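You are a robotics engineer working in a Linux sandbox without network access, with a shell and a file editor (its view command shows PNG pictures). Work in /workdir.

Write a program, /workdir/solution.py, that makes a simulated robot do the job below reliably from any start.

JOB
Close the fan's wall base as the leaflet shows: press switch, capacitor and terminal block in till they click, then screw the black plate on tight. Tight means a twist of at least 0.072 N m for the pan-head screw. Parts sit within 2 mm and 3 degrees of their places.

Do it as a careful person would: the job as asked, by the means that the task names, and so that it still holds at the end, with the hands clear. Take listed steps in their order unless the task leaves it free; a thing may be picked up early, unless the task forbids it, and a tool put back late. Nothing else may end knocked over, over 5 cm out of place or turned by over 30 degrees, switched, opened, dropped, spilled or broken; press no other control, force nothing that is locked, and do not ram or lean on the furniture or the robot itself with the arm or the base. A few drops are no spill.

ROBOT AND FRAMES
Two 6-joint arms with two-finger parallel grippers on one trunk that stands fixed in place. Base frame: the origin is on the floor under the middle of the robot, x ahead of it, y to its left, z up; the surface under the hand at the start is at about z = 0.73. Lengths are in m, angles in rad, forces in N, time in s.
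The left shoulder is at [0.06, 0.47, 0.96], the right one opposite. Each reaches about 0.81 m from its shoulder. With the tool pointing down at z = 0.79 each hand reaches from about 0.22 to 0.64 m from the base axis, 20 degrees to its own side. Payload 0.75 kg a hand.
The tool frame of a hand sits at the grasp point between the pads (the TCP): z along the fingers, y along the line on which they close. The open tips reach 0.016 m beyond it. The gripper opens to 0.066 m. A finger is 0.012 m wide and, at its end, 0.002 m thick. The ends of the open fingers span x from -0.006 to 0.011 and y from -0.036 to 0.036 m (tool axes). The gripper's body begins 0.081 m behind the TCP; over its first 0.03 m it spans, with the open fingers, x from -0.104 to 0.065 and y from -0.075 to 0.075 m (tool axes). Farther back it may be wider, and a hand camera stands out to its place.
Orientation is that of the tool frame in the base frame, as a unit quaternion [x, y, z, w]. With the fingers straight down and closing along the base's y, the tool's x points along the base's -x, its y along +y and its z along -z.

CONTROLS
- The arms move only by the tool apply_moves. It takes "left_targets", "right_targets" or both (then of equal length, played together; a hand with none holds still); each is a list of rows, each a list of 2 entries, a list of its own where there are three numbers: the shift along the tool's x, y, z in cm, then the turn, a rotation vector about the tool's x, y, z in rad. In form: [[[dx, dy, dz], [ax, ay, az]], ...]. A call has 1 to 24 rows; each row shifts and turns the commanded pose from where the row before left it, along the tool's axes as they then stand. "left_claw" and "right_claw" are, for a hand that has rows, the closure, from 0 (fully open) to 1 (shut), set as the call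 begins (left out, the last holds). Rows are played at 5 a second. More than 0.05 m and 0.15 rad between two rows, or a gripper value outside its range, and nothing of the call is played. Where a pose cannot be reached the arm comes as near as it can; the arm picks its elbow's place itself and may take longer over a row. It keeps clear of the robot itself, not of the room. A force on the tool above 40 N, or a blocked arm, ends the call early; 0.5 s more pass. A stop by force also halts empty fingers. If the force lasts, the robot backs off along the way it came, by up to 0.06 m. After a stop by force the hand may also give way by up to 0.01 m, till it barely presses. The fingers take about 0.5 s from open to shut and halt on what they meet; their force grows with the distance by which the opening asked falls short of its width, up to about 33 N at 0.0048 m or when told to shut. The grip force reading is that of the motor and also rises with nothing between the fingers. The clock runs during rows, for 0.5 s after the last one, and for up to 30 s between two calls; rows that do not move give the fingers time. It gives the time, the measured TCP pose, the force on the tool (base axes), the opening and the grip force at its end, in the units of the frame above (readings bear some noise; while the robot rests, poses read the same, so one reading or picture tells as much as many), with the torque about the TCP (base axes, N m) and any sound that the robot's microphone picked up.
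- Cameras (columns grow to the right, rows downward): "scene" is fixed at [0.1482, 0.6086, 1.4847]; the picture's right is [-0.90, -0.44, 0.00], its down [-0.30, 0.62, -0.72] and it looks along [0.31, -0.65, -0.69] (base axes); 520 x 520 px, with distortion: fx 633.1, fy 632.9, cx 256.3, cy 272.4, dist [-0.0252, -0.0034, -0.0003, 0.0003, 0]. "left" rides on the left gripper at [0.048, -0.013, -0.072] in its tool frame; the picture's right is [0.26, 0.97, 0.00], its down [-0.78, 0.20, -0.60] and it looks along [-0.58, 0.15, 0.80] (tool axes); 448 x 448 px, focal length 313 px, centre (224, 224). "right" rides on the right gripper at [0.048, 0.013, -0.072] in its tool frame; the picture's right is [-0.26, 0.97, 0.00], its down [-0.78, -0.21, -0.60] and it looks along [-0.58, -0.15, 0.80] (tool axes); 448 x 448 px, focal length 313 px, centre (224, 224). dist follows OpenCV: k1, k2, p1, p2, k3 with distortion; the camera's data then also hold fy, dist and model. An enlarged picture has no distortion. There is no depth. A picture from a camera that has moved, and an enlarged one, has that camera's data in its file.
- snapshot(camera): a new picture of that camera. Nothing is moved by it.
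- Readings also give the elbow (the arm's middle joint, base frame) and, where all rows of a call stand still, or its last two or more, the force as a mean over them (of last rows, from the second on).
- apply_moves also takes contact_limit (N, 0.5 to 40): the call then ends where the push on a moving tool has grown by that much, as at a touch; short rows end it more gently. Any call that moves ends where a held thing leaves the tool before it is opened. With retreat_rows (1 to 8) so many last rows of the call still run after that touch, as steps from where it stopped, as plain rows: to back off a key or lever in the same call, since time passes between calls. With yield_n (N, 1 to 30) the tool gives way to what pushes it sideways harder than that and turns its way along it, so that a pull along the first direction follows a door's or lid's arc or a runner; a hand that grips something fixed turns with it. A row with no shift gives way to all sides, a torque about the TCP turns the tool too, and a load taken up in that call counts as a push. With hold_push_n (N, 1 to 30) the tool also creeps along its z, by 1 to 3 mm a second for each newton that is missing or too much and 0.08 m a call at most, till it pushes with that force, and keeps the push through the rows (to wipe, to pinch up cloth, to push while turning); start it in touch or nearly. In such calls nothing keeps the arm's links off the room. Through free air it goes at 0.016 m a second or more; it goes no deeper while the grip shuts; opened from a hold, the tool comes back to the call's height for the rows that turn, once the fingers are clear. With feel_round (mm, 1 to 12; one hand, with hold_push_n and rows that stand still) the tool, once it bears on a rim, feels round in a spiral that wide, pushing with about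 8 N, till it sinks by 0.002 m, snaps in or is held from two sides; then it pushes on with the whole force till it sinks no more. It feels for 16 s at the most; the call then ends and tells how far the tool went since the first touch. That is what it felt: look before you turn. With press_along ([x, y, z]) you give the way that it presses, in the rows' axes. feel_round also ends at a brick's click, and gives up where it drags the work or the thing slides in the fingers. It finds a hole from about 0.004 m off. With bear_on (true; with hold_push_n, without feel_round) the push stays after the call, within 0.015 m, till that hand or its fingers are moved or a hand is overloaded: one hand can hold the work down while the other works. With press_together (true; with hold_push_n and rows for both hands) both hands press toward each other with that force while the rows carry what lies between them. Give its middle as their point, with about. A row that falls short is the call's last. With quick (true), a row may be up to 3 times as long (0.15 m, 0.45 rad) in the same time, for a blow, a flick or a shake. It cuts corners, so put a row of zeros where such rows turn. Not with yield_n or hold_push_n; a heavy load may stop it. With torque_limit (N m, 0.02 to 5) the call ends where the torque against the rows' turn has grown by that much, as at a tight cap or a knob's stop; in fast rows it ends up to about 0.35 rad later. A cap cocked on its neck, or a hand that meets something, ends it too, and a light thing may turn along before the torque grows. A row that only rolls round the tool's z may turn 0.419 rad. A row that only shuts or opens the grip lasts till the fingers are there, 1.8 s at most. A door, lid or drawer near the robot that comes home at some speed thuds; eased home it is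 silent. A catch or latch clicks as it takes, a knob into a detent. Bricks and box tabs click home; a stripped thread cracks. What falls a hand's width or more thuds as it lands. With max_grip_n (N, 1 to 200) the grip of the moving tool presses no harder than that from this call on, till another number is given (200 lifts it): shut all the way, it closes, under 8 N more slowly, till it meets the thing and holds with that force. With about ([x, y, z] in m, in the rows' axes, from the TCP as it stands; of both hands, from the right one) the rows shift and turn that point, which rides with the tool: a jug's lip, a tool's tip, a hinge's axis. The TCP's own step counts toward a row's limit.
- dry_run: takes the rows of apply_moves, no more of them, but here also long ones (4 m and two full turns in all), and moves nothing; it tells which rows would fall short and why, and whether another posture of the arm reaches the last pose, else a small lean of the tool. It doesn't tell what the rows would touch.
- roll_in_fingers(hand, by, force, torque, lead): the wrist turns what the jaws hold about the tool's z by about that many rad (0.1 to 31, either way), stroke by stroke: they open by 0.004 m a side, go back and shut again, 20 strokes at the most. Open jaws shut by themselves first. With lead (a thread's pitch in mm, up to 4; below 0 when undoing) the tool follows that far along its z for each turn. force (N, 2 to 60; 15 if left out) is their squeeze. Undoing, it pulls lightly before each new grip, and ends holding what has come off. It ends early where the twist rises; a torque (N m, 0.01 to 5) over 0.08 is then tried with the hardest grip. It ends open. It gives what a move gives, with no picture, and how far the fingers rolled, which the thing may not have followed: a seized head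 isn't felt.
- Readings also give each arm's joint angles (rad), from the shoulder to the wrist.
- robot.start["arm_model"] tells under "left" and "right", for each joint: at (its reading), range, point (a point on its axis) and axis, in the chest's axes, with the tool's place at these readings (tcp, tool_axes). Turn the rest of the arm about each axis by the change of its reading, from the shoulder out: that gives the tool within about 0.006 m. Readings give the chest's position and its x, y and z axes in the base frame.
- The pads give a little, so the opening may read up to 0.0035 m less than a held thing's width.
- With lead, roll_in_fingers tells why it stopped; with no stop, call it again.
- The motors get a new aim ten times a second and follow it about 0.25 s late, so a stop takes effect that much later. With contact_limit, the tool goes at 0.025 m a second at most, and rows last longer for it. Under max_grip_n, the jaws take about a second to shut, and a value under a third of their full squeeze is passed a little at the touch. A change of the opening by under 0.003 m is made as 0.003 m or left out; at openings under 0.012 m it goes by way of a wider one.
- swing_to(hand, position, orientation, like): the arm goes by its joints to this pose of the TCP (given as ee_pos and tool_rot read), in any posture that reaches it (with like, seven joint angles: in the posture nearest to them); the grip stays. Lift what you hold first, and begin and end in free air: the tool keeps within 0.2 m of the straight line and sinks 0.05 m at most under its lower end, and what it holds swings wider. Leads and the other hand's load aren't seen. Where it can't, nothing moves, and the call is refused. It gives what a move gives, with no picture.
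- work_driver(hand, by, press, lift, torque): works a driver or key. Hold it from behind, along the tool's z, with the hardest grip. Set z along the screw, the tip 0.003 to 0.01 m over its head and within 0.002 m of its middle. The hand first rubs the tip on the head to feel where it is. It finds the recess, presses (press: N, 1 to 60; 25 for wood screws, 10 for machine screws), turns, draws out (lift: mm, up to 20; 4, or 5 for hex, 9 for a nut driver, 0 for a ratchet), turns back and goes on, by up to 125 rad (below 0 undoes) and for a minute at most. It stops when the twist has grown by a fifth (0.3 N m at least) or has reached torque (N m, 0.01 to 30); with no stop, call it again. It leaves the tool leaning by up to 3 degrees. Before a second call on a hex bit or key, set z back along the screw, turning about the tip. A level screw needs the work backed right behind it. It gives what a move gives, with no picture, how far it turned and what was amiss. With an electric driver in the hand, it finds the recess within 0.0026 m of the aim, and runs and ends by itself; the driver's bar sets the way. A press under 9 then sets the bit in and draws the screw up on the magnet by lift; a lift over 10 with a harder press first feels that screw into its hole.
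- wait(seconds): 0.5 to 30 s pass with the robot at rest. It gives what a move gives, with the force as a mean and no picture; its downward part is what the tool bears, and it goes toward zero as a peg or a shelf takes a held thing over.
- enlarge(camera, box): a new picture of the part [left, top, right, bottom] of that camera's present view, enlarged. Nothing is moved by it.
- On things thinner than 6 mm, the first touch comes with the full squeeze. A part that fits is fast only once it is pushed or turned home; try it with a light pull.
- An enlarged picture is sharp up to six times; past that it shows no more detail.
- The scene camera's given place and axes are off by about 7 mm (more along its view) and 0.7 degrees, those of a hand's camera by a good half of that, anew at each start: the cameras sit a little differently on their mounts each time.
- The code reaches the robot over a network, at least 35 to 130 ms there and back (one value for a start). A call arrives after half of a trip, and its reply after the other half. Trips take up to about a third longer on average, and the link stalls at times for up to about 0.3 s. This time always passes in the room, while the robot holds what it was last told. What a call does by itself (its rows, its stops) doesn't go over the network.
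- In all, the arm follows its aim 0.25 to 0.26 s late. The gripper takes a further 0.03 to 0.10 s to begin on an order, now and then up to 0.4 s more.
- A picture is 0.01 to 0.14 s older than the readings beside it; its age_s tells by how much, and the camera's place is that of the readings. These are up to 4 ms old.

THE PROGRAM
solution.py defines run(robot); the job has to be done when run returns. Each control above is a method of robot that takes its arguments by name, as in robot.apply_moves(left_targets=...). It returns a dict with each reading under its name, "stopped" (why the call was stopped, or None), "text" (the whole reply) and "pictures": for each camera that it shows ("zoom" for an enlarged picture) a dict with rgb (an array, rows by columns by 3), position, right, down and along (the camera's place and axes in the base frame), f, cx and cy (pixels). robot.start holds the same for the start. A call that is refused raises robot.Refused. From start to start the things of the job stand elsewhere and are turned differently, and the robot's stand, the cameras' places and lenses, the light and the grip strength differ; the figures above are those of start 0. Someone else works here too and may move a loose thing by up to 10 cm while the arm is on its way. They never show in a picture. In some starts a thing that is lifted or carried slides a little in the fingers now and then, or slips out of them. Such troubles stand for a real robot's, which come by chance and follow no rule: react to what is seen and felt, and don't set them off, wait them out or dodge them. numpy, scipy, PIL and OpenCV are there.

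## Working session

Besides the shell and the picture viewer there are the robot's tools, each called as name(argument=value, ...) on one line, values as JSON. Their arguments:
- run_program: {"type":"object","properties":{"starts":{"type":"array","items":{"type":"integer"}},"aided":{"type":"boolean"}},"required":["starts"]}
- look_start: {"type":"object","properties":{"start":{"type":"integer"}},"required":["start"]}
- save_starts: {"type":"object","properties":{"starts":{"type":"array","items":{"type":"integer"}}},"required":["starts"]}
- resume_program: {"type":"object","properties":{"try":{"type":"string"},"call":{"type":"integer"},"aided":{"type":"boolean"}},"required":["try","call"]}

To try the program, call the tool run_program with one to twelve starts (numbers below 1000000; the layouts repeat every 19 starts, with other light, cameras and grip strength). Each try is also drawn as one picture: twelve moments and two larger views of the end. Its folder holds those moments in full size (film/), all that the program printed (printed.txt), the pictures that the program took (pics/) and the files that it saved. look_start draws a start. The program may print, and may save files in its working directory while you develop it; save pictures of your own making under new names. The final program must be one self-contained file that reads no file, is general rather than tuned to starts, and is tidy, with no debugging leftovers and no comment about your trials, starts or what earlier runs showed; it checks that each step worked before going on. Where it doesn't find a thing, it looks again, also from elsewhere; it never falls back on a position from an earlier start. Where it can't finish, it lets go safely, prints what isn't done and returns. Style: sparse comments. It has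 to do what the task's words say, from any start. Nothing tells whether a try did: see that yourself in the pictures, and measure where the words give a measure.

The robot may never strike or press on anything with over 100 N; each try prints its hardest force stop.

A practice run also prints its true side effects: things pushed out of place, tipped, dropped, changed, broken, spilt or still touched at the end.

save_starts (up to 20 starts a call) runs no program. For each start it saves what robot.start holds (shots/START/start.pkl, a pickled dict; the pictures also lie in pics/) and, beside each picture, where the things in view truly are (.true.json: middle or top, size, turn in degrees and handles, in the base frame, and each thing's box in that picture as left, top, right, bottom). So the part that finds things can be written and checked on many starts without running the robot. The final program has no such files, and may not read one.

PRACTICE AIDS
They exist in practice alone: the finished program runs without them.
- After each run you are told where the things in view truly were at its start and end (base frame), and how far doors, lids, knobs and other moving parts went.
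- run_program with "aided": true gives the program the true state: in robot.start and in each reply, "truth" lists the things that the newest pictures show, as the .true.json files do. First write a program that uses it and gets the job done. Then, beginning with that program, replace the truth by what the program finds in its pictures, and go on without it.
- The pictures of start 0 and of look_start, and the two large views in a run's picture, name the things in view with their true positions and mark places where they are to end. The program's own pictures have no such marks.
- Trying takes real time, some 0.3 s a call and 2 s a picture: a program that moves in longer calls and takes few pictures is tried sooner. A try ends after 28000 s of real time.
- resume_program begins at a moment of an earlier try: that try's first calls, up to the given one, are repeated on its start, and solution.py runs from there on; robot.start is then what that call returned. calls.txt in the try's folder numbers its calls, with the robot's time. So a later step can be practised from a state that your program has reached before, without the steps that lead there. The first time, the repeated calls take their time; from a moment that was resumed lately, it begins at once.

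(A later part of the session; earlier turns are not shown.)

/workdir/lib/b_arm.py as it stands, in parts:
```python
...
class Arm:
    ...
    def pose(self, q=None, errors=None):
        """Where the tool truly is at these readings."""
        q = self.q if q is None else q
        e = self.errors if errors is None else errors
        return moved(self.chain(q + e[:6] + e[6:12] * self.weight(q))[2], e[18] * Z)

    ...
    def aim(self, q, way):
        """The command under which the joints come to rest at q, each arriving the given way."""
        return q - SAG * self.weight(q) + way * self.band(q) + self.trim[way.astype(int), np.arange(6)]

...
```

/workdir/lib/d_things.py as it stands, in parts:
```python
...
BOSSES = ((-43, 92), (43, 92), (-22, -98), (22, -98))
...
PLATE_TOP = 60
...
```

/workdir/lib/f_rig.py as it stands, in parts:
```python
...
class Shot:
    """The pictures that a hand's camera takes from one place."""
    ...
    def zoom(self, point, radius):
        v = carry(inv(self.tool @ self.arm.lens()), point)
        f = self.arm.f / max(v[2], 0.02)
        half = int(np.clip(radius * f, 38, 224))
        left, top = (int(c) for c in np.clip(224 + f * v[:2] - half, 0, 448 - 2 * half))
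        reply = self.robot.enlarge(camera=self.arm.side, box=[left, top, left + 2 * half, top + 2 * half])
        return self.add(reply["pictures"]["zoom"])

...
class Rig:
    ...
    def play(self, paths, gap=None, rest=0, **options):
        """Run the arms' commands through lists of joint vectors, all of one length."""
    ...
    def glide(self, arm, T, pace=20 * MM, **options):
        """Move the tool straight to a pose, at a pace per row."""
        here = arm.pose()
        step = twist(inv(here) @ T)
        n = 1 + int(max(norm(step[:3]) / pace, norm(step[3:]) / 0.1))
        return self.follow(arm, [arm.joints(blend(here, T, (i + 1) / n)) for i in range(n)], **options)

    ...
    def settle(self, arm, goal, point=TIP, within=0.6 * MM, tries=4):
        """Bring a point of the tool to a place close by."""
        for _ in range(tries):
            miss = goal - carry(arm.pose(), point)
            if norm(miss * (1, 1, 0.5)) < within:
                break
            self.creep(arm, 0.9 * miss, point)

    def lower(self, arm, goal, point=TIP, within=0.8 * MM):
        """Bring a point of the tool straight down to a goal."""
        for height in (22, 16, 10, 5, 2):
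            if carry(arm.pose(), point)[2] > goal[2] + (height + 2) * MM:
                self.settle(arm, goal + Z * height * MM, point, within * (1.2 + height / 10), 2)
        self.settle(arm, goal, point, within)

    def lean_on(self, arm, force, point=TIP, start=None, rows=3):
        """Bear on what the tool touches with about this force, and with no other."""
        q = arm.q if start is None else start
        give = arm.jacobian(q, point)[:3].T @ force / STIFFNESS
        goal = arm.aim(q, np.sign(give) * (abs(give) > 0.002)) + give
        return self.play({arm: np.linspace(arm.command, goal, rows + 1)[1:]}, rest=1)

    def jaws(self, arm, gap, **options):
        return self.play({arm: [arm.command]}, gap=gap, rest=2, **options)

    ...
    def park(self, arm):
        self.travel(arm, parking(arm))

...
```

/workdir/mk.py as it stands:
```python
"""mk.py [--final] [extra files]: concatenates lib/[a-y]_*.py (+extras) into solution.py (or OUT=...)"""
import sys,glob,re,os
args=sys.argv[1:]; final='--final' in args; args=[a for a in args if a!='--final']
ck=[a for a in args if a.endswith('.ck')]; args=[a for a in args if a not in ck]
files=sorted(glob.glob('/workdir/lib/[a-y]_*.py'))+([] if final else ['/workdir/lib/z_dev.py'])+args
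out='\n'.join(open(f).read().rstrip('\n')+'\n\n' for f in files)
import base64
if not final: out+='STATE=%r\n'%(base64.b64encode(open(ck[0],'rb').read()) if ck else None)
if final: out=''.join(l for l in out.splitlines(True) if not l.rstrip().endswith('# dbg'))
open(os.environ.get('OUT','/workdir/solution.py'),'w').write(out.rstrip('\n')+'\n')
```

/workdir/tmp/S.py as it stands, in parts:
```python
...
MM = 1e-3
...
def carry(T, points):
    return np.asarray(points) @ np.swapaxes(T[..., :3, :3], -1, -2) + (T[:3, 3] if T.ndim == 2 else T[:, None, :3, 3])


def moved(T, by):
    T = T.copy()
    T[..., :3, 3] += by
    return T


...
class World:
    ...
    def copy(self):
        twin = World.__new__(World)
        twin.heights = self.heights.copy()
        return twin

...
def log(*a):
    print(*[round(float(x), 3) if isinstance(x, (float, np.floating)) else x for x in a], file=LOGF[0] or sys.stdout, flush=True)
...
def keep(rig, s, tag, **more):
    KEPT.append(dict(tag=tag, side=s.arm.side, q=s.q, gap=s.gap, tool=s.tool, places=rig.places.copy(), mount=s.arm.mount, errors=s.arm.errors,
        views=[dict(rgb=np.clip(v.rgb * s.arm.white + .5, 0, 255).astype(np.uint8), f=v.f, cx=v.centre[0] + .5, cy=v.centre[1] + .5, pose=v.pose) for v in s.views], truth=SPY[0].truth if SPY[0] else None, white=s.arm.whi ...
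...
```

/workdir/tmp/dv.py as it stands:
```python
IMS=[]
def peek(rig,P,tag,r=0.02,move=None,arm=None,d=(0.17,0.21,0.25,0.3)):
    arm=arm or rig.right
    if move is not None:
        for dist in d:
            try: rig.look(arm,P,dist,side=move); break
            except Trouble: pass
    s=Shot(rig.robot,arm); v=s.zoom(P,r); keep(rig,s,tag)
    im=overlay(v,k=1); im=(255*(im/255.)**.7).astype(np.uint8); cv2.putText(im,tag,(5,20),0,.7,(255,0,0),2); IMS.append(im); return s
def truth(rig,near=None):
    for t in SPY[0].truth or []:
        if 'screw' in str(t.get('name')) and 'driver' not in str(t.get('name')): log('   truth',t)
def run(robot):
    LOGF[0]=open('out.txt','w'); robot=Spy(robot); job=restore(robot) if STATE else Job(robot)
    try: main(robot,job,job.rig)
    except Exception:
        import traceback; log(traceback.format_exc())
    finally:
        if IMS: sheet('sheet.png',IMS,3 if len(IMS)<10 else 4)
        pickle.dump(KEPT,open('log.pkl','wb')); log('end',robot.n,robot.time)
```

View /workdir/runs/030_start12/sheet.png

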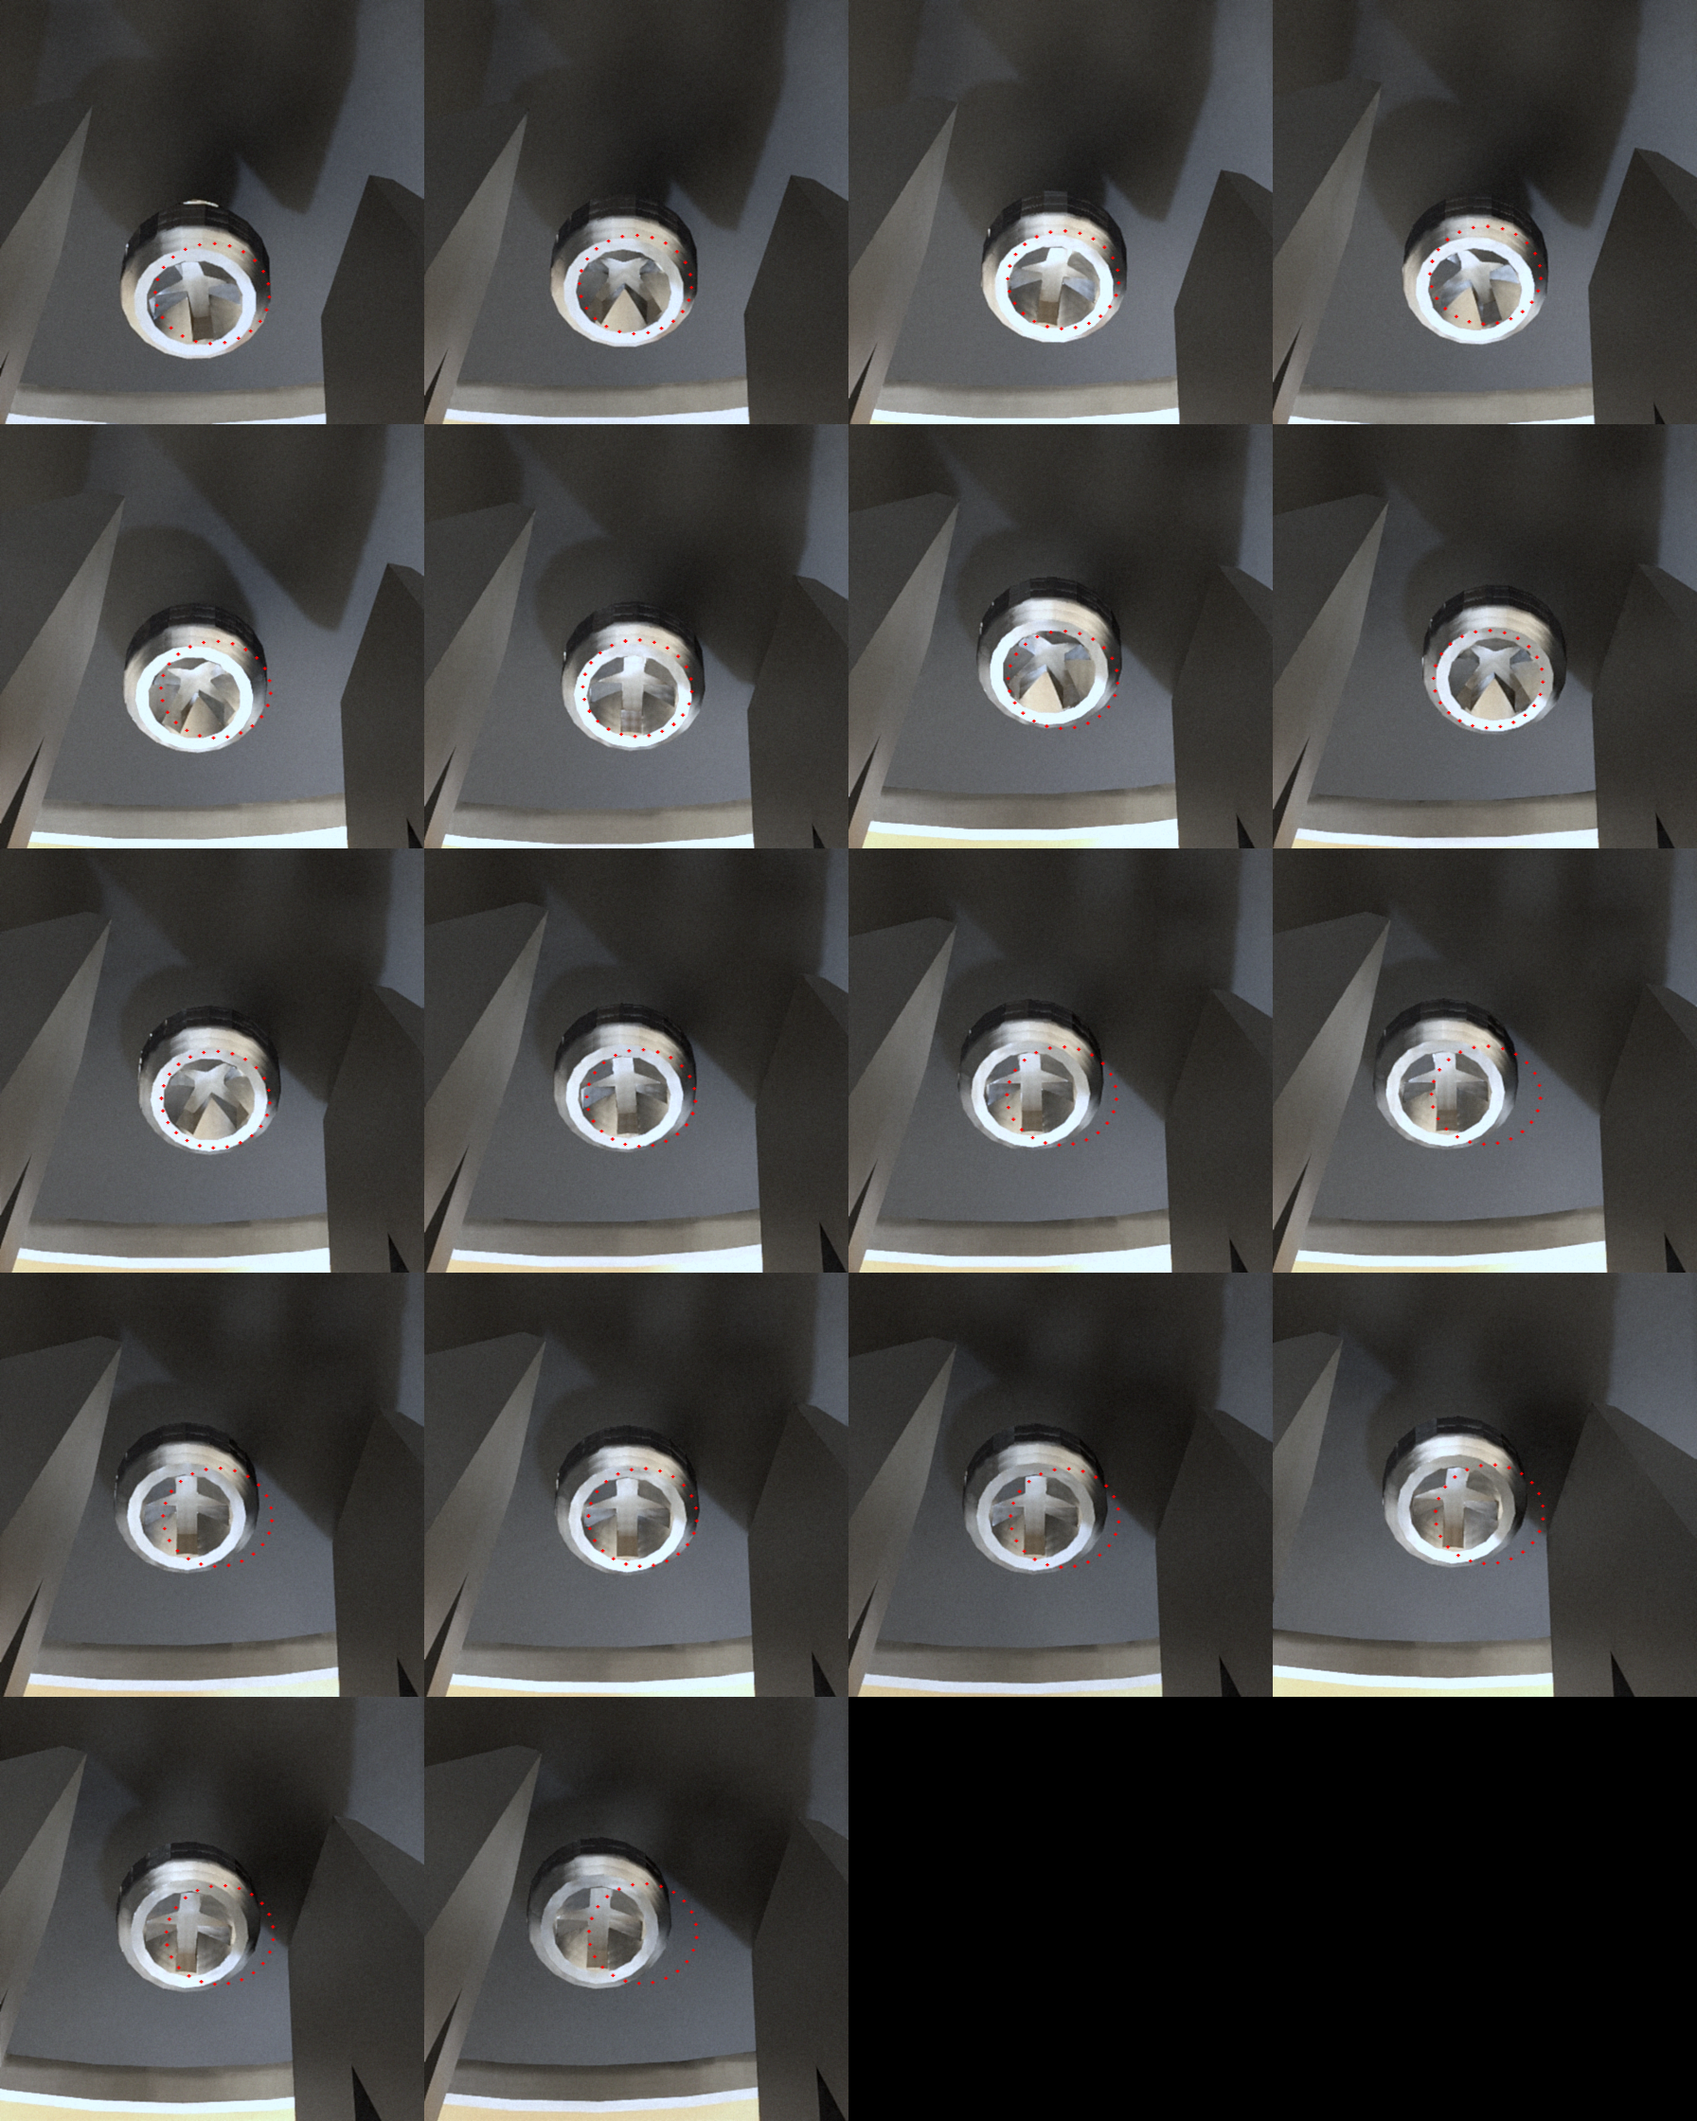

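```bash
cd /workdir && grep -n "" runs/030_start12/calls.txt | sed -n 540,562p; cat > tmp/x9.py <<'EOF'
def stroke(rig,arm,to,gap,wait,**o):
    c=arm.aim(arm.q,np.zeros(6)); e=c.copy(); e[5]=to; arm.lead=np.zeros(6)
    try: return rig.play({arm:[c]*wait+[e]},gap=gap,rest=2,**o)
    except Trouble as t: return rig.robot.last
def tr(robot):
    return [(t['centre'],t['yaw'],t['tilt'],t['foot_top_z']) for t in robot.truth if t['name']=='pan-head screw' and t['centre'][2]>.77 or 'housing' in t['name']]
def main(robot,job,rig):
    hand=job.hand; arm=rig.left
    hole=carry(rig.housing,np.array([*BOSSES[0],PLATE_TOP])*MM); P=Z*0.0154
    def st(tag,r): log('%-6s'%tag,(carry(arm.pose(),P)-hole)*1000,'q6 %.3f lag %.1f gap %.1f sq %.1f'%(arm.q[5],(arm.command-arm.q)[5]*1000,arm.gap*1000,arm.squeeze),r['left_contact_force'],r['left_ft_torque'])
    def pic(h):
        s=Shot(robot,arm); v=s.zoom(hole,.014); keep(rig,s,'head',h=h,hole=hole); log('      ',tr(robot))
    for i,(lim,h) in enumerate([(.05,3.2),(.05,3.2),(.05,3.2),(.05,3.2),(.08,3.2),(.11,3.2),(.14,3.2),(.18,3.2),(.22,3.2),(.28,3.2),(.35,3.2),(.11,4.2),(.11,5)]):
        rig.settle(arm,hole+Z*h*MM+X*0.0005,P,0.5*MM,4)
        log('before limit',lim,(carry(arm.pose(),P)-hole)*1000)
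        pic(0)
        st('fwd%d'%i,stroke(rig,arm,1.5,0.0,4,torque_limit=lim))
        st('back',stroke(rig,arm,2.9,0.016,3))
    pic(0)
    rig.glide(arm,moved(arm.pose(),Z*.04)); rig.park(arm)
    peek(rig,hole+Z*.002,'side',move=(-1,-0.6,0.35),r=0.012)
    peek(rig,hole+Z*.002,'side',move=(0.6,-1,0.3),r=0.012)
EOF
python mk.py tmp/dv.py tmp/x9.py runs/030_start12/s5.ck
```

```text
540:540 950.0 s apply_moves
541:541 951.2 s apply_moves
542:542 952.2 s apply_moves
543:543 952.2 s enlarge
544:544 954.8 s apply_moves
545:545 957.1 s apply_moves
546:546 958.1 s apply_moves
547:547 958.1 s enlarge
548:548 960.7 s apply_moves
549:549 963.1 s apply_moves
550:550 964.2 s apply_moves
551:551 964.3 s enlarge
552:552 966.9 s apply_moves
553:553 969.2 s apply_moves
554:554 970.2 s apply_moves
555:555 970.2 s enlarge
556:556 972.8 s apply_moves
557:557 975.2 s apply_moves
558:558 976.5 s apply_moves
559:559 977.9 s apply_moves
560:560 979.0 s apply_moves
561:561 979.1 s enlarge
562:562 981.7 s apply_moves
```

resume_program(try="030_start12", call=520, aided=true)

```text
start 12: the program ran to its end; ended at 1066 s after 95 calls; force stops 0; side effects: none; picture: runs/031_start12/film.png
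truly, at the start (base frame, m): black hanger plate middle [0.563, -0.353, 0.748], turned -90.0 degrees; rotary switch block middle [0.599, 0.154, 0.761], turned 50.0 degrees; plug-in capacitor middle [0.651, 0.237, 0.746], turned 73.0 degrees; terminal block middle [0.553, 0.341, 0.747], turned 9.0 degrees; pan-head screw middle [0.478, 0.106, 0.742], turned -168.0 degrees; pan-head screw middle [0.661, 0.09, 0.738], turned 21.0 degrees; pan-head screw middle [0.63, 0.307, 0.742], turned -28.0 degrees; pan-head screw middle [0.53, 0.123, 0.742], turned -171.0 degrees; green screwdriver middle [0.501, 0.247, 0.754], turned -90.0 degrees; open base housing middle [0.563, -0.054, 0.769], turned -90.0 degrees; cradle board middle [0.563, -0.058, 0.749], turned -90.0 degrees
truly, at the end (base frame, m): black hanger plate middle [0.414, 0.035, 0.796], turned -93.0 degrees; pan-head screw middle [0.376, 0.129, 0.787], turned 126.0 degrees; pan-head screw middle [0.5, 0.379, 0.742], turned -30.0 degrees; pan-head screw middle [0.39, 0.201, 0.742], turned -174.0 degrees; open base housing middle [0.414, 0.024, 0.769], turned -93.0 degrees; cradle board middle [0.414, 0.019, 0.749], turned -93.0 degrees; green screwdriver middle [0.368, 0.326, 0.754], turned -93.0 degrees; wall base leaflet middle [0.811, -0.08, 0.863], turned -94.0 degrees
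```

```bash
cd /workdir && cat runs/031_start12/out.txt | cut -c1-200
```

```text
before limit 0.05 [ 0.88 -0.59  3.97]
       [([0.385, 0.118, 0.787], -9.0, 0, [0.779, 0.795]), ([0.423, 0.013, 0.769], -93.0, 0, [0.747, 0.792])]
  [6 apply_moves t=928] stopped in row 7 (left hand): the torque grew by the amount asked; the commanded pose is now the measured one
fwd0   [ 1.24 -0.88  3.95] q6 2.464 lag -3.2 gap 7.4 sq 32.5 [0.1, 0.9, 0.1] [0.0, -0.13, -0.04]
back   [ 1.35 -0.93  4.06] q6 2.892 lag 7.9 gap 16.3 sq 0.1 [0.9, -1.1, -1.0] [0.05, -0.04, -0.14]
before limit 0.05 [ 0.77 -0.09  3.67]
       [([0.385, 0.118, 0.787], -34.0, 0, [0.779, 0.795]), ([0.423, 0.013, 0.769], -93.0, 0, [0.747, 0.792])]
fwd1   [0.32 0.28 3.54] q6 1.505 lag -4.5 gap 7.0 sq 32.6 [-3.6, 2.7, -1.0] [-0.09, -0.12, 0.1]
back   [1.09 0.23 3.83] q6 2.899 lag 0.7 gap 16.3 sq 0.1 [3.3, -2.6, -0.7] [-0.02, 0.04, -0.02]
before limit 0.05 [-1.23  1.33  2.19]
       [([0.384, 0.118, 0.787], -112.0, 0, [0.779, 0.795]), ([0.422, 0.013, 0.769], -93.0, 0, [0.747, 0.792])]
fwd2   [0.44 1.18 2.18] q6 1.499 lag 1.0 gap 7.8 sq 33.0 [2.9, -2.5, -0.2] [0.06, 0.03, 0.11]
back   [0.81 1.31 2.43] q6 2.892 lag 7.9 gap 15.5 sq 0.0 [1.3, -2.2, -1.2] [0.1, 0.03, -0.13]
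before limit 0.05 [ 0.02 -0.06  3.42]
       [([0.383, 0.118, 0.787], 168.0, 0, [0.779, 0.795]), ([0.423, 0.013, 0.769], -92.0, 0, [0.747, 0.792])]
fwd3   [-1.22 -1.51  3.67] q6 1.506 lag -5.9 gap 7.0 sq 33.1 [2.6, -4.8, 0.4] [0.16, 0.15, 0.13]
back   [-0.46 -1.6   3.5 ] q6 2.899 lag 0.8 gap 15.9 sq 0.0 [2.9, -3.5, -1.8] [-0.05, 0.03, -0.03]
before limit 0.08 [ 0.35 -0.14  2.97]
       [([0.385, 0.118, 0.787], 143.0, 0, [0.779, 0.795]), ([0.423, 0.014, 0.769], -93.0, 0, [0.747, 0.792])]
fwd4   [-1.18 -1.27  3.04] q6 1.504 lag -4.1 gap 7.0 sq 33.3 [0.7, -2.8, 0.3] [0.09, 0.15, 0.15]
back   [-1.33 -1.51  3.28] q6 2.892 lag 7.5 gap 16.3 sq 0.1 [-1.9, 1.8, -0.6] [-0.05, -0.09, -0.1]
before limit 0.11 [0.76 0.16 3.26]
       [([0.385, 0.118, 0.787], 139.0, 0, [0.779, 0.795]), ([0.423, 0.013, 0.769], -93.0, 0, [0.747, 0.792])]
fwd5   [1.11 1.83 3.26] q6 1.508 lag -8.2 gap 7.8 sq 33.1 [-4.9, 5.3, -0.3] [-0.13, -0.07, 0.17]
back   [1.48 1.75 3.46] q6 2.897 lag 2.8 gap 15.9 sq 0.0 [0.5, -0.1, -0.8] [-0.02, -0.09, -0.11]
before limit 0.14 [ 0.26 -0.1   3.04]
       [([0.384, 0.119, 0.787], 139.0, 0, [0.779, 0.795]), ([0.422, 0.014, 0.769], -93.0, 0, [0.747, 0.792])]
fwd6   [-1.7  -1.02  3.02] q6 1.508 lag -8.3 gap 7.4 sq 33.1 [1.1, -3.0, 0.1] [0.0, 0.15, 0.18]
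back   [-1.82 -0.77  3.  ] q6 2.896 lag 3.9 gap 16.3 sq 0.0 [0.6, 0.4, -0.5] [0.07, 0.02, -0.08]
before limit 0.18 [0.47 0.25 2.87]
       [([0.384, 0.118, 0.787], 138.0, 0, [0.779, 0.795]), ([0.422, 0.014, 0.769], -93.0, 0, [0.747, 0.792])]
  [48 apply_moves t=989] stopped in row 10 (left hand): the held thing left the tool; the commanded pose is now the measured one
fwd7   [-2.57 -3.61  3.03] q6 1.508 lag -0.1 gap 0.0 sq 23.6 [0.0, 1.2, -1.4] [-0.06, -0.11, 0.0]
back   [-0.27 -6.4   3.92] q6 2.890 lag 9.9 gap 16.3 sq 1.0 [1.6, -2.2, -3.2] [-0.17, -0.07, -0.1]
before limit 0.22 [-1.13 -2.    5.57]
       [([0.386, 0.12, 0.787], 137.0, 0, [0.779, 0.795]), ([0.422, 0.015, 0.769], -94.0, 0, [0.747, 0.792])]
fwd8   [ 2.06 -0.66  6.01] q6 1.506 lag -6.4 gap 0.0 sq 25.9 [3.2, -3.5, -0.8] [0.08, 0.07, 0.09]
back   [ 2.03 -1.31  6.57] q6 2.890 lag 9.8 gap 15.9 sq 0.0 [-0.4, 1.1, -1.4] [-0.03, -0.06, -0.11]
before limit 0.28 [0.7  0.28 2.9 ]
       [([0.386, 0.12, 0.787], 137.0, 0, [0.779, 0.795]), ([0.422, 0.015, 0.769], -94.0, 0, [0.747, 0.792])]
  [62 apply_moves t=1008] stopped in row 10 (left hand): the held thing left the tool; the commanded pose is now the measured one
fwd9   [-2.94 -2.43  3.55] q6 1.505 lag -0.2 gap 0.0 sq 26.3 [0.0, -0.7, -1.1] [0.13, 0.03, -0.05]
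back   [-0.51 -6.25  4.73] q6 2.896 lag 4.2 gap 15.9 sq 0.2 [1.4, -3.3, -2.7] [-0.22, -0.21, -0.12]
before limit 0.35 [1.47 0.07 2.39]
       [([0.386, 0.121, 0.787], 125.0, 0, [0.779, 0.795]), ([0.422, 0.015, 0.769], -94.0, 0, [0.747, 0.792])]
  [70 apply_moves t=1019] stopped in row 8 (left hand): the held thing left the tool; the commanded pose is now the measured one
fwd10  [-1.64 -3.31  2.47] q6 1.562 lag 1.8 gap 0.0 sq 25.1 [0.6, 0.2, -0.8] [0.03, -0.11, -0.01]
back   [-0.96 -4.4   3.09] q6 2.894 lag 6.2 gap 15.9 sq 0.1 [2.6, -1.9, -1.3] [0.08, 0.01, -0.12]
before limit 0.11 [ 0.66 -0.18  4.75]
       [([0.383, 0.122, 0.787], 126.0, 0, [0.779, 0.795]), ([0.421, 0.017, 0.769], -93.0, 0, [0.747, 0.792])]
fwd11  [ 1.78 -0.32  4.61] q6 1.503 lag -3.1 gap 0.0 sq 25.9 [3.6, -4.0, -1.7] [0.03, 0.05, 0.07]
back   [ 2.76 -1.93  5.49] q6 2.890 lag 9.7 gap 15.9 sq 0.0 [3.8, -3.3, -0.8] [0.11, 0.02, -0.08]
before limit 0.11 [-1.13  0.59  4.48]
       [([0.378, 0.127, 0.787], 126.0, 0, [0.779, 0.795]), ([0.416, 0.022, 0.769], -93.0, 0, [0.747, 0.792])]
fwd12  [-1.49  0.92  4.45] q6 1.505 lag -4.5 gap 0.0 sq 25.3 [-0.7, -0.4, -1.2] [0.01, -0.08, 0.05]
back   [1.1  1.73 4.45] q6 2.890 lag 9.8 gap 15.9 sq 0.0 [4.9, -4.5, -1.2] [0.04, 0.09, -0.09]
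       [([0.376, 0.129, 0.787], 126.0, 0, [0.779, 0.795]), ([0.414, 0.024, 0.769], -93.0, 0, [0.747, 0.792])]
end 95 1065.5
```

View /workdir/runs/031_start12/sheet.png

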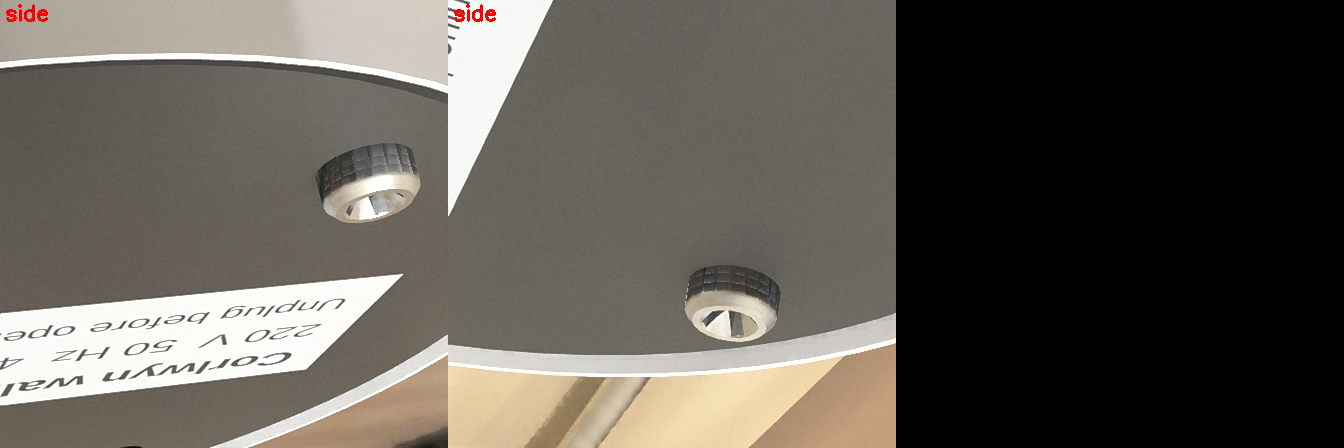

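```bash
cd /workdir
cat > tmp/x9.py <<'EOF'
def stroke(rig,arm,by,gap,wait,n=1,**o):
    c=arm.aim(arm.q,np.zeros(6)); e=np.eye(6)[5]*by*arm.sign; arm.lead=np.zeros(6)
    try: return rig.play({arm:[c]*wait+[c+e*(i+1)/n for i in range(n)]},gap=gap,rest=0,**o)
    except Trouble as t: return rig.robot.last
def tr(robot):
    return [(t['centre'],t['yaw'],t['tilt']) for t in robot.truth if t['name']=='pan-head screw' and t['centre'][2]>.77 or 'housing' in t['name']]
def main(robot,job,rig):
    hand=job.hand; arm=rig.left
    hole=carry(rig.housing,np.array([*BOSSES[0],PLATE_TOP])*MM); P=np.array([3.5,0,15.4])*MM
    def st(tag,r): log('%-6s'%tag,(carry(arm.pose(),P)-hole)*1000,'q6 %.3f lag %.1f gap %.1f sq %.1f'%(arm.q[5],(arm.command-arm.q)[5]*1000,arm.gap*1000,arm.squeeze),r['left_contact_force'],r['left_ft_torque'])
    def pic(h):
        s=Shot(robot,arm); v=s.zoom(hole,.014); keep(rig,s,'head',h=h,hole=hole); log('      ',tr(robot))
    def small(n,by):
        T=[]
        for k in range(n):
            r=rig.play({arm:[arm.command+np.eye(6)[5]*by*arm.sign*(i+1)/3 for i in range(3)]}); T.append(r['left_ft_torque'][2])
        log('   torques',T,'mean %.3f'%np.mean(T[1:]),'gap %.1f'%(arm.gap*1000))
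    for i in range(6):
        rig.settle(arm,hole+Z*2.8*MM+X*0.0005,P,0.5*MM,4)
        log('before',(carry(arm.pose(),P)-hole)*1000)
        pic(0)
        if i==0: small(8,.04); small(8,-.04)
        st('close',stroke(rig,arm,0,0.0,4))
        if i<3: st('fwd%d'%i,stroke(rig,arm,1.1,0.0,0))
        small(10,.04)
        pic(0)
        if i==5: small(10,-.04); pic(0); small(10,-.04); pic(0)
        st('back',stroke(rig,arm,arm.q[5]-2.9,0.018,3))
EOF
python mk.py tmp/dv.py tmp/x9.py runs/030_start12/s5.ck
```

```text
(no output)
```

resume_program(try="030_start12", call=520, aided=true)

```text
start 12: the program ran to its end; ended at 1084 s after 145 calls; force stops 0; side effects: none; picture: runs/032_start12/film.png
truly, at the start (base frame, m): black hanger plate middle [0.563, -0.353, 0.748], turned -90.0 degrees; rotary switch block middle [0.599, 0.154, 0.761], turned 50.0 degrees; plug-in capacitor middle [0.651, 0.237, 0.746], turned 73.0 degrees; terminal block middle [0.553, 0.341, 0.747], turned 9.0 degrees; pan-head screw middle [0.478, 0.106, 0.742], turned -168.0 degrees; pan-head screw middle [0.661, 0.09, 0.738], turned 21.0 degrees; pan-head screw middle [0.63, 0.307, 0.742], turned -28.0 degrees; pan-head screw middle [0.53, 0.123, 0.742], turned -171.0 degrees; green screwdriver middle [0.501, 0.247, 0.754], turned -90.0 degrees; open base housing middle [0.563, -0.054, 0.769], turned -90.0 degrees; cradle board middle [0.563, -0.058, 0.749], turned -90.0 degrees
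truly, at the end (base frame, m): black hanger plate middle [0.422, 0.025, 0.796], turned -92.0 degrees; pan-head screw middle [0.384, 0.119, 0.787], turned 141.0 degrees; pan-head screw middle [0.529, 0.076, 0.733], turned -47.0 degrees; pan-head screw middle [0.509, 0.37, 0.742], turned -10.0 degrees; pan-head screw middle [0.398, 0.192, 0.742], turned -174.0 degrees; open base housing middle [0.422, 0.014, 0.769], turned -92.0 degrees; cradle board middle [0.421, 0.009, 0.749], turned -93.0 degrees; green screwdriver middle [0.375, 0.317, 0.754], turned -93.0 degrees
```

```bash
cd /workdir && cat runs/032_start12/out.txt | cut -c1-200
```

```text
before [0.1  0.75 2.22]
       [([0.385, 0.118, 0.787], -9.0, 0), ([0.423, 0.013, 0.769], -93.0, 0)]
   torques [0.04, 0.07, 0.05, 0.06, 0.02, 0.03, 0.07, 0.04] mean 0.049 gap 16.3
   torques [-0.09, -0.08, -0.09, -0.05, -0.08, -0.07, -0.08, -0.08] mean -0.076 gap 16.3
close  [-1.01  0.03  3.19] q6 2.897 lag -4.5 gap 7.4 sq 32.5 [-1.7, 0.9, -1.0] [-0.03, -0.12, 0.05]
fwd0   [-0.71  0.32  3.28] q6 1.796 lag 0.5 gap 7.4 sq 33.3 [2.6, -3.0, 0.3] [-0.16, -0.03, 0.15]
   torques [0.17, 0.15, 0.13, 0.18, 0.16, 0.12, 0.13, 0.15, 0.12, 0.15] mean 0.143 gap 7.4
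       [([0.383, 0.118, 0.788], -94.0, 0), ([0.423, 0.014, 0.77], -92.0, 0)]
back   [4.11 0.17 4.24] q6 2.885 lag 14.9 gap 18.5 sq 0.1 [-1.6, 0.7, -1.7] [-0.08, -0.03, -0.05]
before [-0.34  0.25  2.45]
       [([0.383, 0.118, 0.787], -94.0, 0), ([0.423, 0.014, 0.769], -92.0, 0)]
close  [-0.27  0.23  2.41] q6 2.906 lag 0.6 gap 7.8 sq 33.4 [-1.7, -0.2, 0.2] [-0.03, -0.08, 0.06]
fwd1   [-1.57  0.1   2.58] q6 1.810 lag -3.7 gap 7.8 sq 32.8 [4.2, -3.0, -0.7] [0.08, 0.0, 0.05]
   torques [0.02, 0.08, 0.05, 0.14, 0.15, 0.13, 0.14, 0.11, 0.08, 0.15] mean 0.114 gap 7.8
       [([0.383, 0.118, 0.787], -179.0, 0), ([0.422, 0.014, 0.77], -92.0, 0)]
back   [ 3.25 -0.31  3.26] q6 2.887 lag 13.0 gap 17.8 sq 0.0 [0.7, 0.3, -1.9] [-0.06, -0.12, -0.1]
before [ 0.51 -0.06  3.17]
       [([0.383, 0.118, 0.787], -179.0, 0), ([0.422, 0.014, 0.769], -92.0, 0)]
close  [ 0.01 -0.3   3.22] q6 2.904 lag -0.1 gap 7.8 sq 32.9 [-0.1, -1.6, -0.3] [-0.08, -0.09, 0.04]
fwd2   [-2.13 -1.08  3.37] q6 1.809 lag -4.1 gap 7.4 sq 32.7 [2.3, -3.1, 0.1] [0.11, 0.11, 0.12]
   torques [0.18, 0.15, 0.24, 0.12, 0.11, 0.16, 0.16, 0.18, 0.13, 0.1] mean 0.150 gap 7.4
       [([0.383, 0.119, 0.787], 140.0, 0), ([0.422, 0.014, 0.77], -92.0, 0)]
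back   [ 1.61 -0.9   3.78] q6 2.885 lag 14.6 gap 18.1 sq 0.0 [-2.6, 1.6, -1.7] [-0.09, -0.04, -0.03]
before [ 0.93 -0.12  2.81]
       [([0.383, 0.119, 0.787], 140.0, 0), ([0.422, 0.014, 0.769], -92.0, 0)]
close  [0.21 0.05 2.42] q6 2.897 lag -0.2 gap 7.8 sq 32.8 [-2.1, 0.8, -0.2] [-0.06, -0.12, 0.05]
   torques [0.16, 0.22, 0.13, 0.18, 0.23, 0.24, 0.23, 0.2, 0.18, 0.25] mean 0.207 gap 7.4
       [([0.383, 0.119, 0.787], 137.0, 0), ([0.422, 0.015, 0.769], -92.0, 0)]
back   [ 1.64 -0.01  3.31] q6 2.890 lag 9.5 gap 18.5 sq 0.0 [-0.3, 0.2, -0.9] [-0.01, -0.1, -0.07]
before [0.05 0.79 2.82]
       [([0.383, 0.119, 0.787], 137.0, 0), ([0.422, 0.014, 0.769], -92.0, 0)]
close  [-0.29  1.12  2.89] q6 2.906 lag 2.1 gap 7.4 sq 33.0 [-3.0, 2.3, 0.6] [-0.03, -0.08, 0.08]
   torques [0.21, 0.18, 0.2, 0.21, 0.2, 0.17, 0.19, 0.19, 0.17, 0.21] mean 0.191 gap 7.4
       [([0.384, 0.119, 0.787], 135.0, 0), ([0.422, 0.015, 0.769], -93.0, 0)]
back   [2.3  0.04 3.37] q6 2.898 lag 2.4 gap 18.5 sq 0.1 [2.5, -2.2, -0.1] [0.06, -0.01, -0.1]
before [-0.93 -1.4   2.66]
       [([0.384, 0.119, 0.787], 134.0, 0), ([0.422, 0.014, 0.769], -93.0, 0)]
close  [-0.27 -1.19  2.88] q6 2.918 lag -2.0 gap 7.4 sq 33.4 [-1.6, 0.9, -0.2] [-0.07, -0.05, -0.08]
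   torques [0.21, 0.21, 0.19, 0.15, 0.11, 0.18, 0.11, 0.16, 0.14, 0.23] mean 0.164 gap 7.4
       [([0.384, 0.119, 0.787], 133.0, 0), ([0.423, 0.014, 0.769], -93.0, 0)]
   torques [-0.13, -0.11, -0.14, -0.12, -0.06, -0.17, -0.16, -0.18, -0.11, -0.16] mean -0.134 gap 7.4
       [([0.384, 0.119, 0.787], 138.0, 0), ([0.422, 0.014, 0.769], -92.0, 0)]
   torques [-0.14, -0.21, -0.46, -1.05, -0.92, -0.95, -0.89, -1.01, -0.91, -0.82] mean -0.802 gap 7.4
       [([0.383, 0.119, 0.787], 141.0, 0), ([0.422, 0.014, 0.769], -92.0, 0)]
back   [6.08 5.63 5.  ] q6 2.667 lag 232.9 gap 18.5 sq 0.1 [-1.4, 0.1, 0.7] [0.05, 0.12, 0.1]
end 145 1084.2
```

```bash
cd /workdir && cat > tmp/x9.py <<'EOF'
def stroke(rig,arm,by,gap,wait,n=1,**o):
    c=arm.aim(arm.q,np.zeros(6)); e=np.eye(6)[5]*by*arm.sign; arm.lead=np.zeros(6)
    try: return rig.play({arm:[c]*wait+[c+e*(i+1)/n for i in range(n)]},gap=gap,rest=0,**o)
    except Trouble as t: return rig.robot.last
def tr(robot):
    T=[t['yaw'] for t in robot.truth if t['name']=='pan-head screw' and t['centre'][2]>.77 or 'housing' in t['name']]
    return (T[0]-T[1]-93)%360
def main(robot,job,rig):
    hand=job.hand; arm=rig.left
    hole=carry(rig.housing,np.array([*BOSSES[0],PLATE_TOP])*MM); P=np.array([1.0,0,15.4])*MM
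    def pic():
        s=Shot(robot,arm); v=s.zoom(hole,.014); keep(rig,s,'head',hole=hole); return tr(robot)
    def small(n,by):
        T=[];G=[]
        for k in range(n):
            r=rig.play({arm:[arm.command+np.eye(6)[5]*by*arm.sign*(i+1)/2 for i in range(2)]}); T.append(r['left_ft_torque'][2]); G.append(round(arm.gap*1000,1))
        log('   torques',T,'mean %.3f'%np.mean(T[1:]),'gap',np.mean(G),'sq',arm.squeeze)
    def back(): stroke(rig,arm,arm.q[5]-2.7,0.018,3,max_grip_n=200); rig.settle(arm,hole+Z*2.9*MM+X*0.0005,P,0.5*MM,4)
    back()
    for by in (1.2,1.2):
        stroke(rig,arm,by,0.0,4); back(); log('yaw',pic())
    small(14,.04); back()
    for grip in (33,8,8,8,16,16,24,24,33,33,33,33,33):
        log('grip',grip,'at',(carry(arm.pose(),P)-hole)*1000)
        stroke(rig,arm,0,0.0,7,max_grip_n=grip if grip<33 else 200)
        small(14,.04)
        back(); log('   yaw',pic())
    small(14,.04); back()
    for grip in (33,33):
        stroke(rig,arm,1.0,0.018,0); rig.settle(arm,hole+Z*2.9*MM+X*0.0005,P,0.5*MM,4)
        stroke(rig,arm,0,0.0,5); small(20,-.04); back(); log('   yaw',pic())
    stroke(rig,arm,1.0,0.018,0); small(14,-.04)
EOF
python mk.py tmp/dv.py tmp/x9.py runs/030_start12/s5.ck
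```

```text
(no output)
```

resume_program(try="030_start12", call=520, aided=true)

```text
start 12: the program ran to its end; ended at 1342 s after 398 calls; force stops 0; side effects: none; picture: runs/033_start12/film.png
truly, at the start (base frame, m): black hanger plate middle [0.563, -0.353, 0.748], turned -90.0 degrees; rotary switch block middle [0.599, 0.154, 0.761], turned 50.0 degrees; plug-in capacitor middle [0.651, 0.237, 0.746], turned 73.0 degrees; terminal block middle [0.553, 0.341, 0.747], turned 9.0 degrees; pan-head screw middle [0.478, 0.106, 0.742], turned -168.0 degrees; pan-head screw middle [0.661, 0.09, 0.738], turned 21.0 degrees; pan-head screw middle [0.63, 0.307, 0.742], turned -28.0 degrees; pan-head screw middle [0.53, 0.123, 0.742], turned -171.0 degrees; green screwdriver middle [0.501, 0.247, 0.754], turned -90.0 degrees; open base housing middle [0.563, -0.054, 0.769], turned -90.0 degrees; cradle board middle [0.563, -0.058, 0.749], turned -90.0 degrees
truly, at the end (base frame, m): black hanger plate middle [0.423, 0.023, 0.796], turned -93.0 degrees; pan-head screw middle [0.384, 0.117, 0.787], turned 124.0 degrees; pan-head screw middle [0.529, 0.076, 0.733], turned -47.0 degrees; pan-head screw middle [0.51, 0.37, 0.742], turned -10.0 degrees; pan-head screw middle [0.398, 0.191, 0.742], turned -174.0 degrees; open base housing middle [0.423, 0.012, 0.769], turned -93.0 degrees; cradle board middle [0.422, 0.009, 0.749], turned -93.0 degrees; green screwdriver middle [0.376, 0.317, 0.754], turned -93.0 degrees
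```

```bash
cd /workdir && cat runs/033_start12/out.txt | cut -c1-200
```

```text
yaw 283.0
yaw 213.0
   torques [0.09, 0.1, 0.09, 0.09, 0.05, 0.16, 0.15, 0.05, 0.06, 0.09, 0.05, 0.06, 0.06, 0.06] mean 0.082 gap 18.1 sq 0.1
grip 33 at [-0.56  0.02  2.34]
   torques [0.1, 0.15, 0.14, 0.18, 0.13, 0.14, 0.05, 0.1, 0.09, 0.09, 0.12, 0.17, 0.1, 0.08] mean 0.118 gap 7.8 sq 33.0
   yaw 182.0
grip 8 at [0.6  0.25 2.83]
   torques [0.14, 0.14, 0.1, 0.13, 0.12, 0.08, 0.14, 0.12, 0.17, 0.11, 0.16, 0.2, 0.13, 0.23] mean 0.141 gap 7.4 sq 21.9
   yaw 151.0
grip 8 at [0.51 0.23 2.74]
   torques [0.12, 0.17, 0.17, 0.16, 0.14, 0.17, 0.14, 0.09, 0.15, 0.11, 0.11, 0.2, 0.18, 0.2] mean 0.153 gap 7.8 sq 18.0
   yaw 150.0
grip 8 at [0.74 0.43 2.92]
   torques [0.2, 0.2, 0.13, 0.18, 0.18, 0.09, 0.1, 0.16, 0.09, 0.13, 0.11, 0.18, 0.17, 0.12] mean 0.142 gap 7.714 sq 22.3
   yaw 148.0
grip 16 at [0.47 0.34 3.45]
   torques [0.19, 0.2, 0.2, 0.17, 0.15, 0.14, 0.18, 0.13, 0.13, 0.16, 0.17, 0.18, 0.19, 0.22] mean 0.171 gap 7.714 sq 18.0
   yaw 146.0
grip 16 at [ 0.98 -0.19  3.11]
   torques [0.18, 0.16, 0.09, 0.13, 0.08, 0.1, 0.13, 0.07, 0.09, 0.06, 0.16, 0.14, 0.16, 0.09] mean 0.112 gap 7.771 sq 18.0
   yaw 146.0
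grip 24 at [1.57 0.16 2.85]
   torques [0.14, 0.12, 0.09, 0.13, 0.12, 0.05, 0.15, 0.11, 0.1, 0.17, 0.13, 0.15, 0.13, 0.08] mean 0.118 gap 7.886 sq 25.2
   yaw 144.0
grip 24 at [ 0.45 -0.65  3.38]
   torques [0.13, 0.15, 0.14, 0.13, 0.13, 0.14, 0.19, 0.14, 0.09, 0.18, 0.12, 0.05, 0.09, 0.12] mean 0.128 gap 7.629 sq 24.6
   yaw 141.0
grip 33 at [-0.48  1.31  2.39]
   torques [0.08, 0.09, 0.17, 0.11, 0.22, 0.13, 0.22, 0.12, 0.24, 0.15, 0.23, 0.25, 0.27, 0.21] mean 0.185 gap 7.4 sq 32.8
   yaw 122.0
grip 33 at [1.33 0.21 2.56]
   torques [0.13, 0.18, 0.15, 0.14, 0.09, 0.1, 0.09, 0.09, 0.14, 0.16, 0.22, 0.22, 0.18, 0.25] mean 0.155 gap 7.514 sq 32.6
   yaw 119.0
grip 33 at [0.72 1.07 2.88]
   torques [0.11, 0.1, 0.14, 0.13, 0.13, 0.11, 0.08, 0.14, 0.15, 0.13, 0.11, 0.17, 0.21, 0.19] mean 0.138 gap 7.4 sq 33.1
   yaw 116.0
grip 33 at [-0.8   1.29  3.88]
   torques [0.04, 0.1, 0.07, 0.07, 0.12, 0.13, 0.12, 0.1, 0.15, 0.16, 0.11, 0.16, 0.14, 0.15] mean 0.122 gap 7.314 sq 33.4
   yaw 115.0
grip 33 at [0.17 0.26 3.02]
   torques [0.16, 0.17, 0.11, 0.11, 0.12, 0.09, 0.09, 0.11, 0.25, 0.11, 0.14, 0.09, 0.19, 0.23] mean 0.139 gap 7.429 sq 32.9
   yaw 113.0
   torques [0.1, 0.12, 0.05, 0.1, 0.07, 0.09, 0.11, 0.04, 0.06, 0.04, 0.11, 0.11, 0.05, 0.03] mean 0.075 gap 18.1 sq 0.0
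   torques [-0.15, -0.19, -0.1, -0.24, -0.19, -0.18, -0.23, -0.15, -0.16, -0.08, -0.1, -0.13, -0.07, -0.16, -0.11, -0.14, -0.18, -0.18, -0.2, -0.19] mean -0.157 gap 7.38 sq 33.5
   yaw 120.0
   torques [-0.13, -0.12, -0.14, -0.15, -0.15, -0.13, -0.13, -0.09, -0.07, -0.01, 0.0, -0.02, -0.06, -0.07, -0.07, -0.13, -0.14, -0.11, -0.21, -0.16] mean -0.103 gap 7.4 sq 33.0
   yaw 124.0
   torques [-0.03, -0.11, -0.07, -0.09, -0.08, -0.05, -0.09, -0.11, -0.02, -0.04, -0.13, -0.04, -0.06, -0.03] mean -0.071 gap 18.1 sq 0.1
end 398 1341.8
```

```bash
cd /workdir && cat > tmp/x9.py <<'EOF'
def main(robot,job,rig):
    hand=job.hand; arm=rig.left; rig.park(rig.right)
    hole=carry(rig.housing,np.array([*BOSSES[0],PLATE_TOP])*MM); P=np.array([3.0,0,15.4])*MM
    for grip in (0,200,200,200,16):
        rig.jaws(arm,0.018)
        rig.glide(arm,moved(arm.pose(),Z*.012)); rig.lower(arm,hole+Z*7.0*MM,P,0.5*MM)
        if grip: rig.play({arm:[arm.aim(arm.q,np.zeros(6))]*7},gap=0.0,max_grip_n=grip)
        else: rig.play({arm:[arm.aim(arm.q,np.zeros(6))]*2})
        q=arm.q.copy(); log('grip',grip,arm.gap,arm.squeeze)
        for f in ([1,2,3,4,5] if not grip else range(3,45,3)):
            try: r=rig.lean_on(arm,-Z*f,P,q,1)
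            except Trouble as t: log(t); break
            log('   ',f,(carry(arm.pose(),P)-hole)*1000,r['left_contact_force'],'gap %.1f'%(arm.gap*1000))
            if (carry(arm.pose(),P)-hole)[2]<3*MM: break
        rig.play({arm:[arm.aim(arm.q,np.zeros(6))]*2})
EOF
python mk.py tmp/dv.py tmp/x9.py runs/025_start12/round.ck; grep -h -o "gripper_force[^,]*" -r runs/018_start2/printed.txt | head -3
```

```text
(no output)
```

resume_program(try="025_start12", call=485, aided=true)

```text
start 12: the program ran to its end; ended at 953 s after 100 calls; force stops 0; side effects: wb screw0 is still touched; picture: runs/034_start12/film.png
truly, at the start (base frame, m): black hanger plate middle [0.563, -0.353, 0.748], turned -90.0 degrees; rotary switch block middle [0.599, 0.154, 0.761], turned 50.0 degrees; plug-in capacitor middle [0.651, 0.237, 0.746], turned 73.0 degrees; terminal block middle [0.553, 0.341, 0.747], turned 9.0 degrees; pan-head screw middle [0.478, 0.106, 0.742], turned -168.0 degrees; pan-head screw middle [0.661, 0.09, 0.738], turned 21.0 degrees; pan-head screw middle [0.63, 0.307, 0.742], turned -28.0 degrees; pan-head screw middle [0.53, 0.123, 0.742], turned -171.0 degrees; green screwdriver middle [0.501, 0.247, 0.754], turned -90.0 degrees; open base housing middle [0.563, -0.054, 0.769], turned -90.0 degrees; cradle board middle [0.563, -0.058, 0.749], turned -90.0 degrees
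truly, at the end (base frame, m): black hanger plate middle [0.422, 0.025, 0.796], turned -93.0 degrees; pan-head screw middle [0.383, 0.119, 0.792], turned 150.0 degrees; pan-head screw middle [0.529, 0.076, 0.733], turned -47.0 degrees; pan-head screw middle [0.51, 0.37, 0.742], turned -10.0 degrees; pan-head screw middle [0.398, 0.191, 0.742], turned -174.0 degrees; open base housing middle [0.422, 0.014, 0.769], turned -93.0 degrees; cradle board middle [0.422, 0.009, 0.749], turned -93.0 degrees; green screwdriver middle [0.376, 0.317, 0.754], turned -93.0 degrees
```

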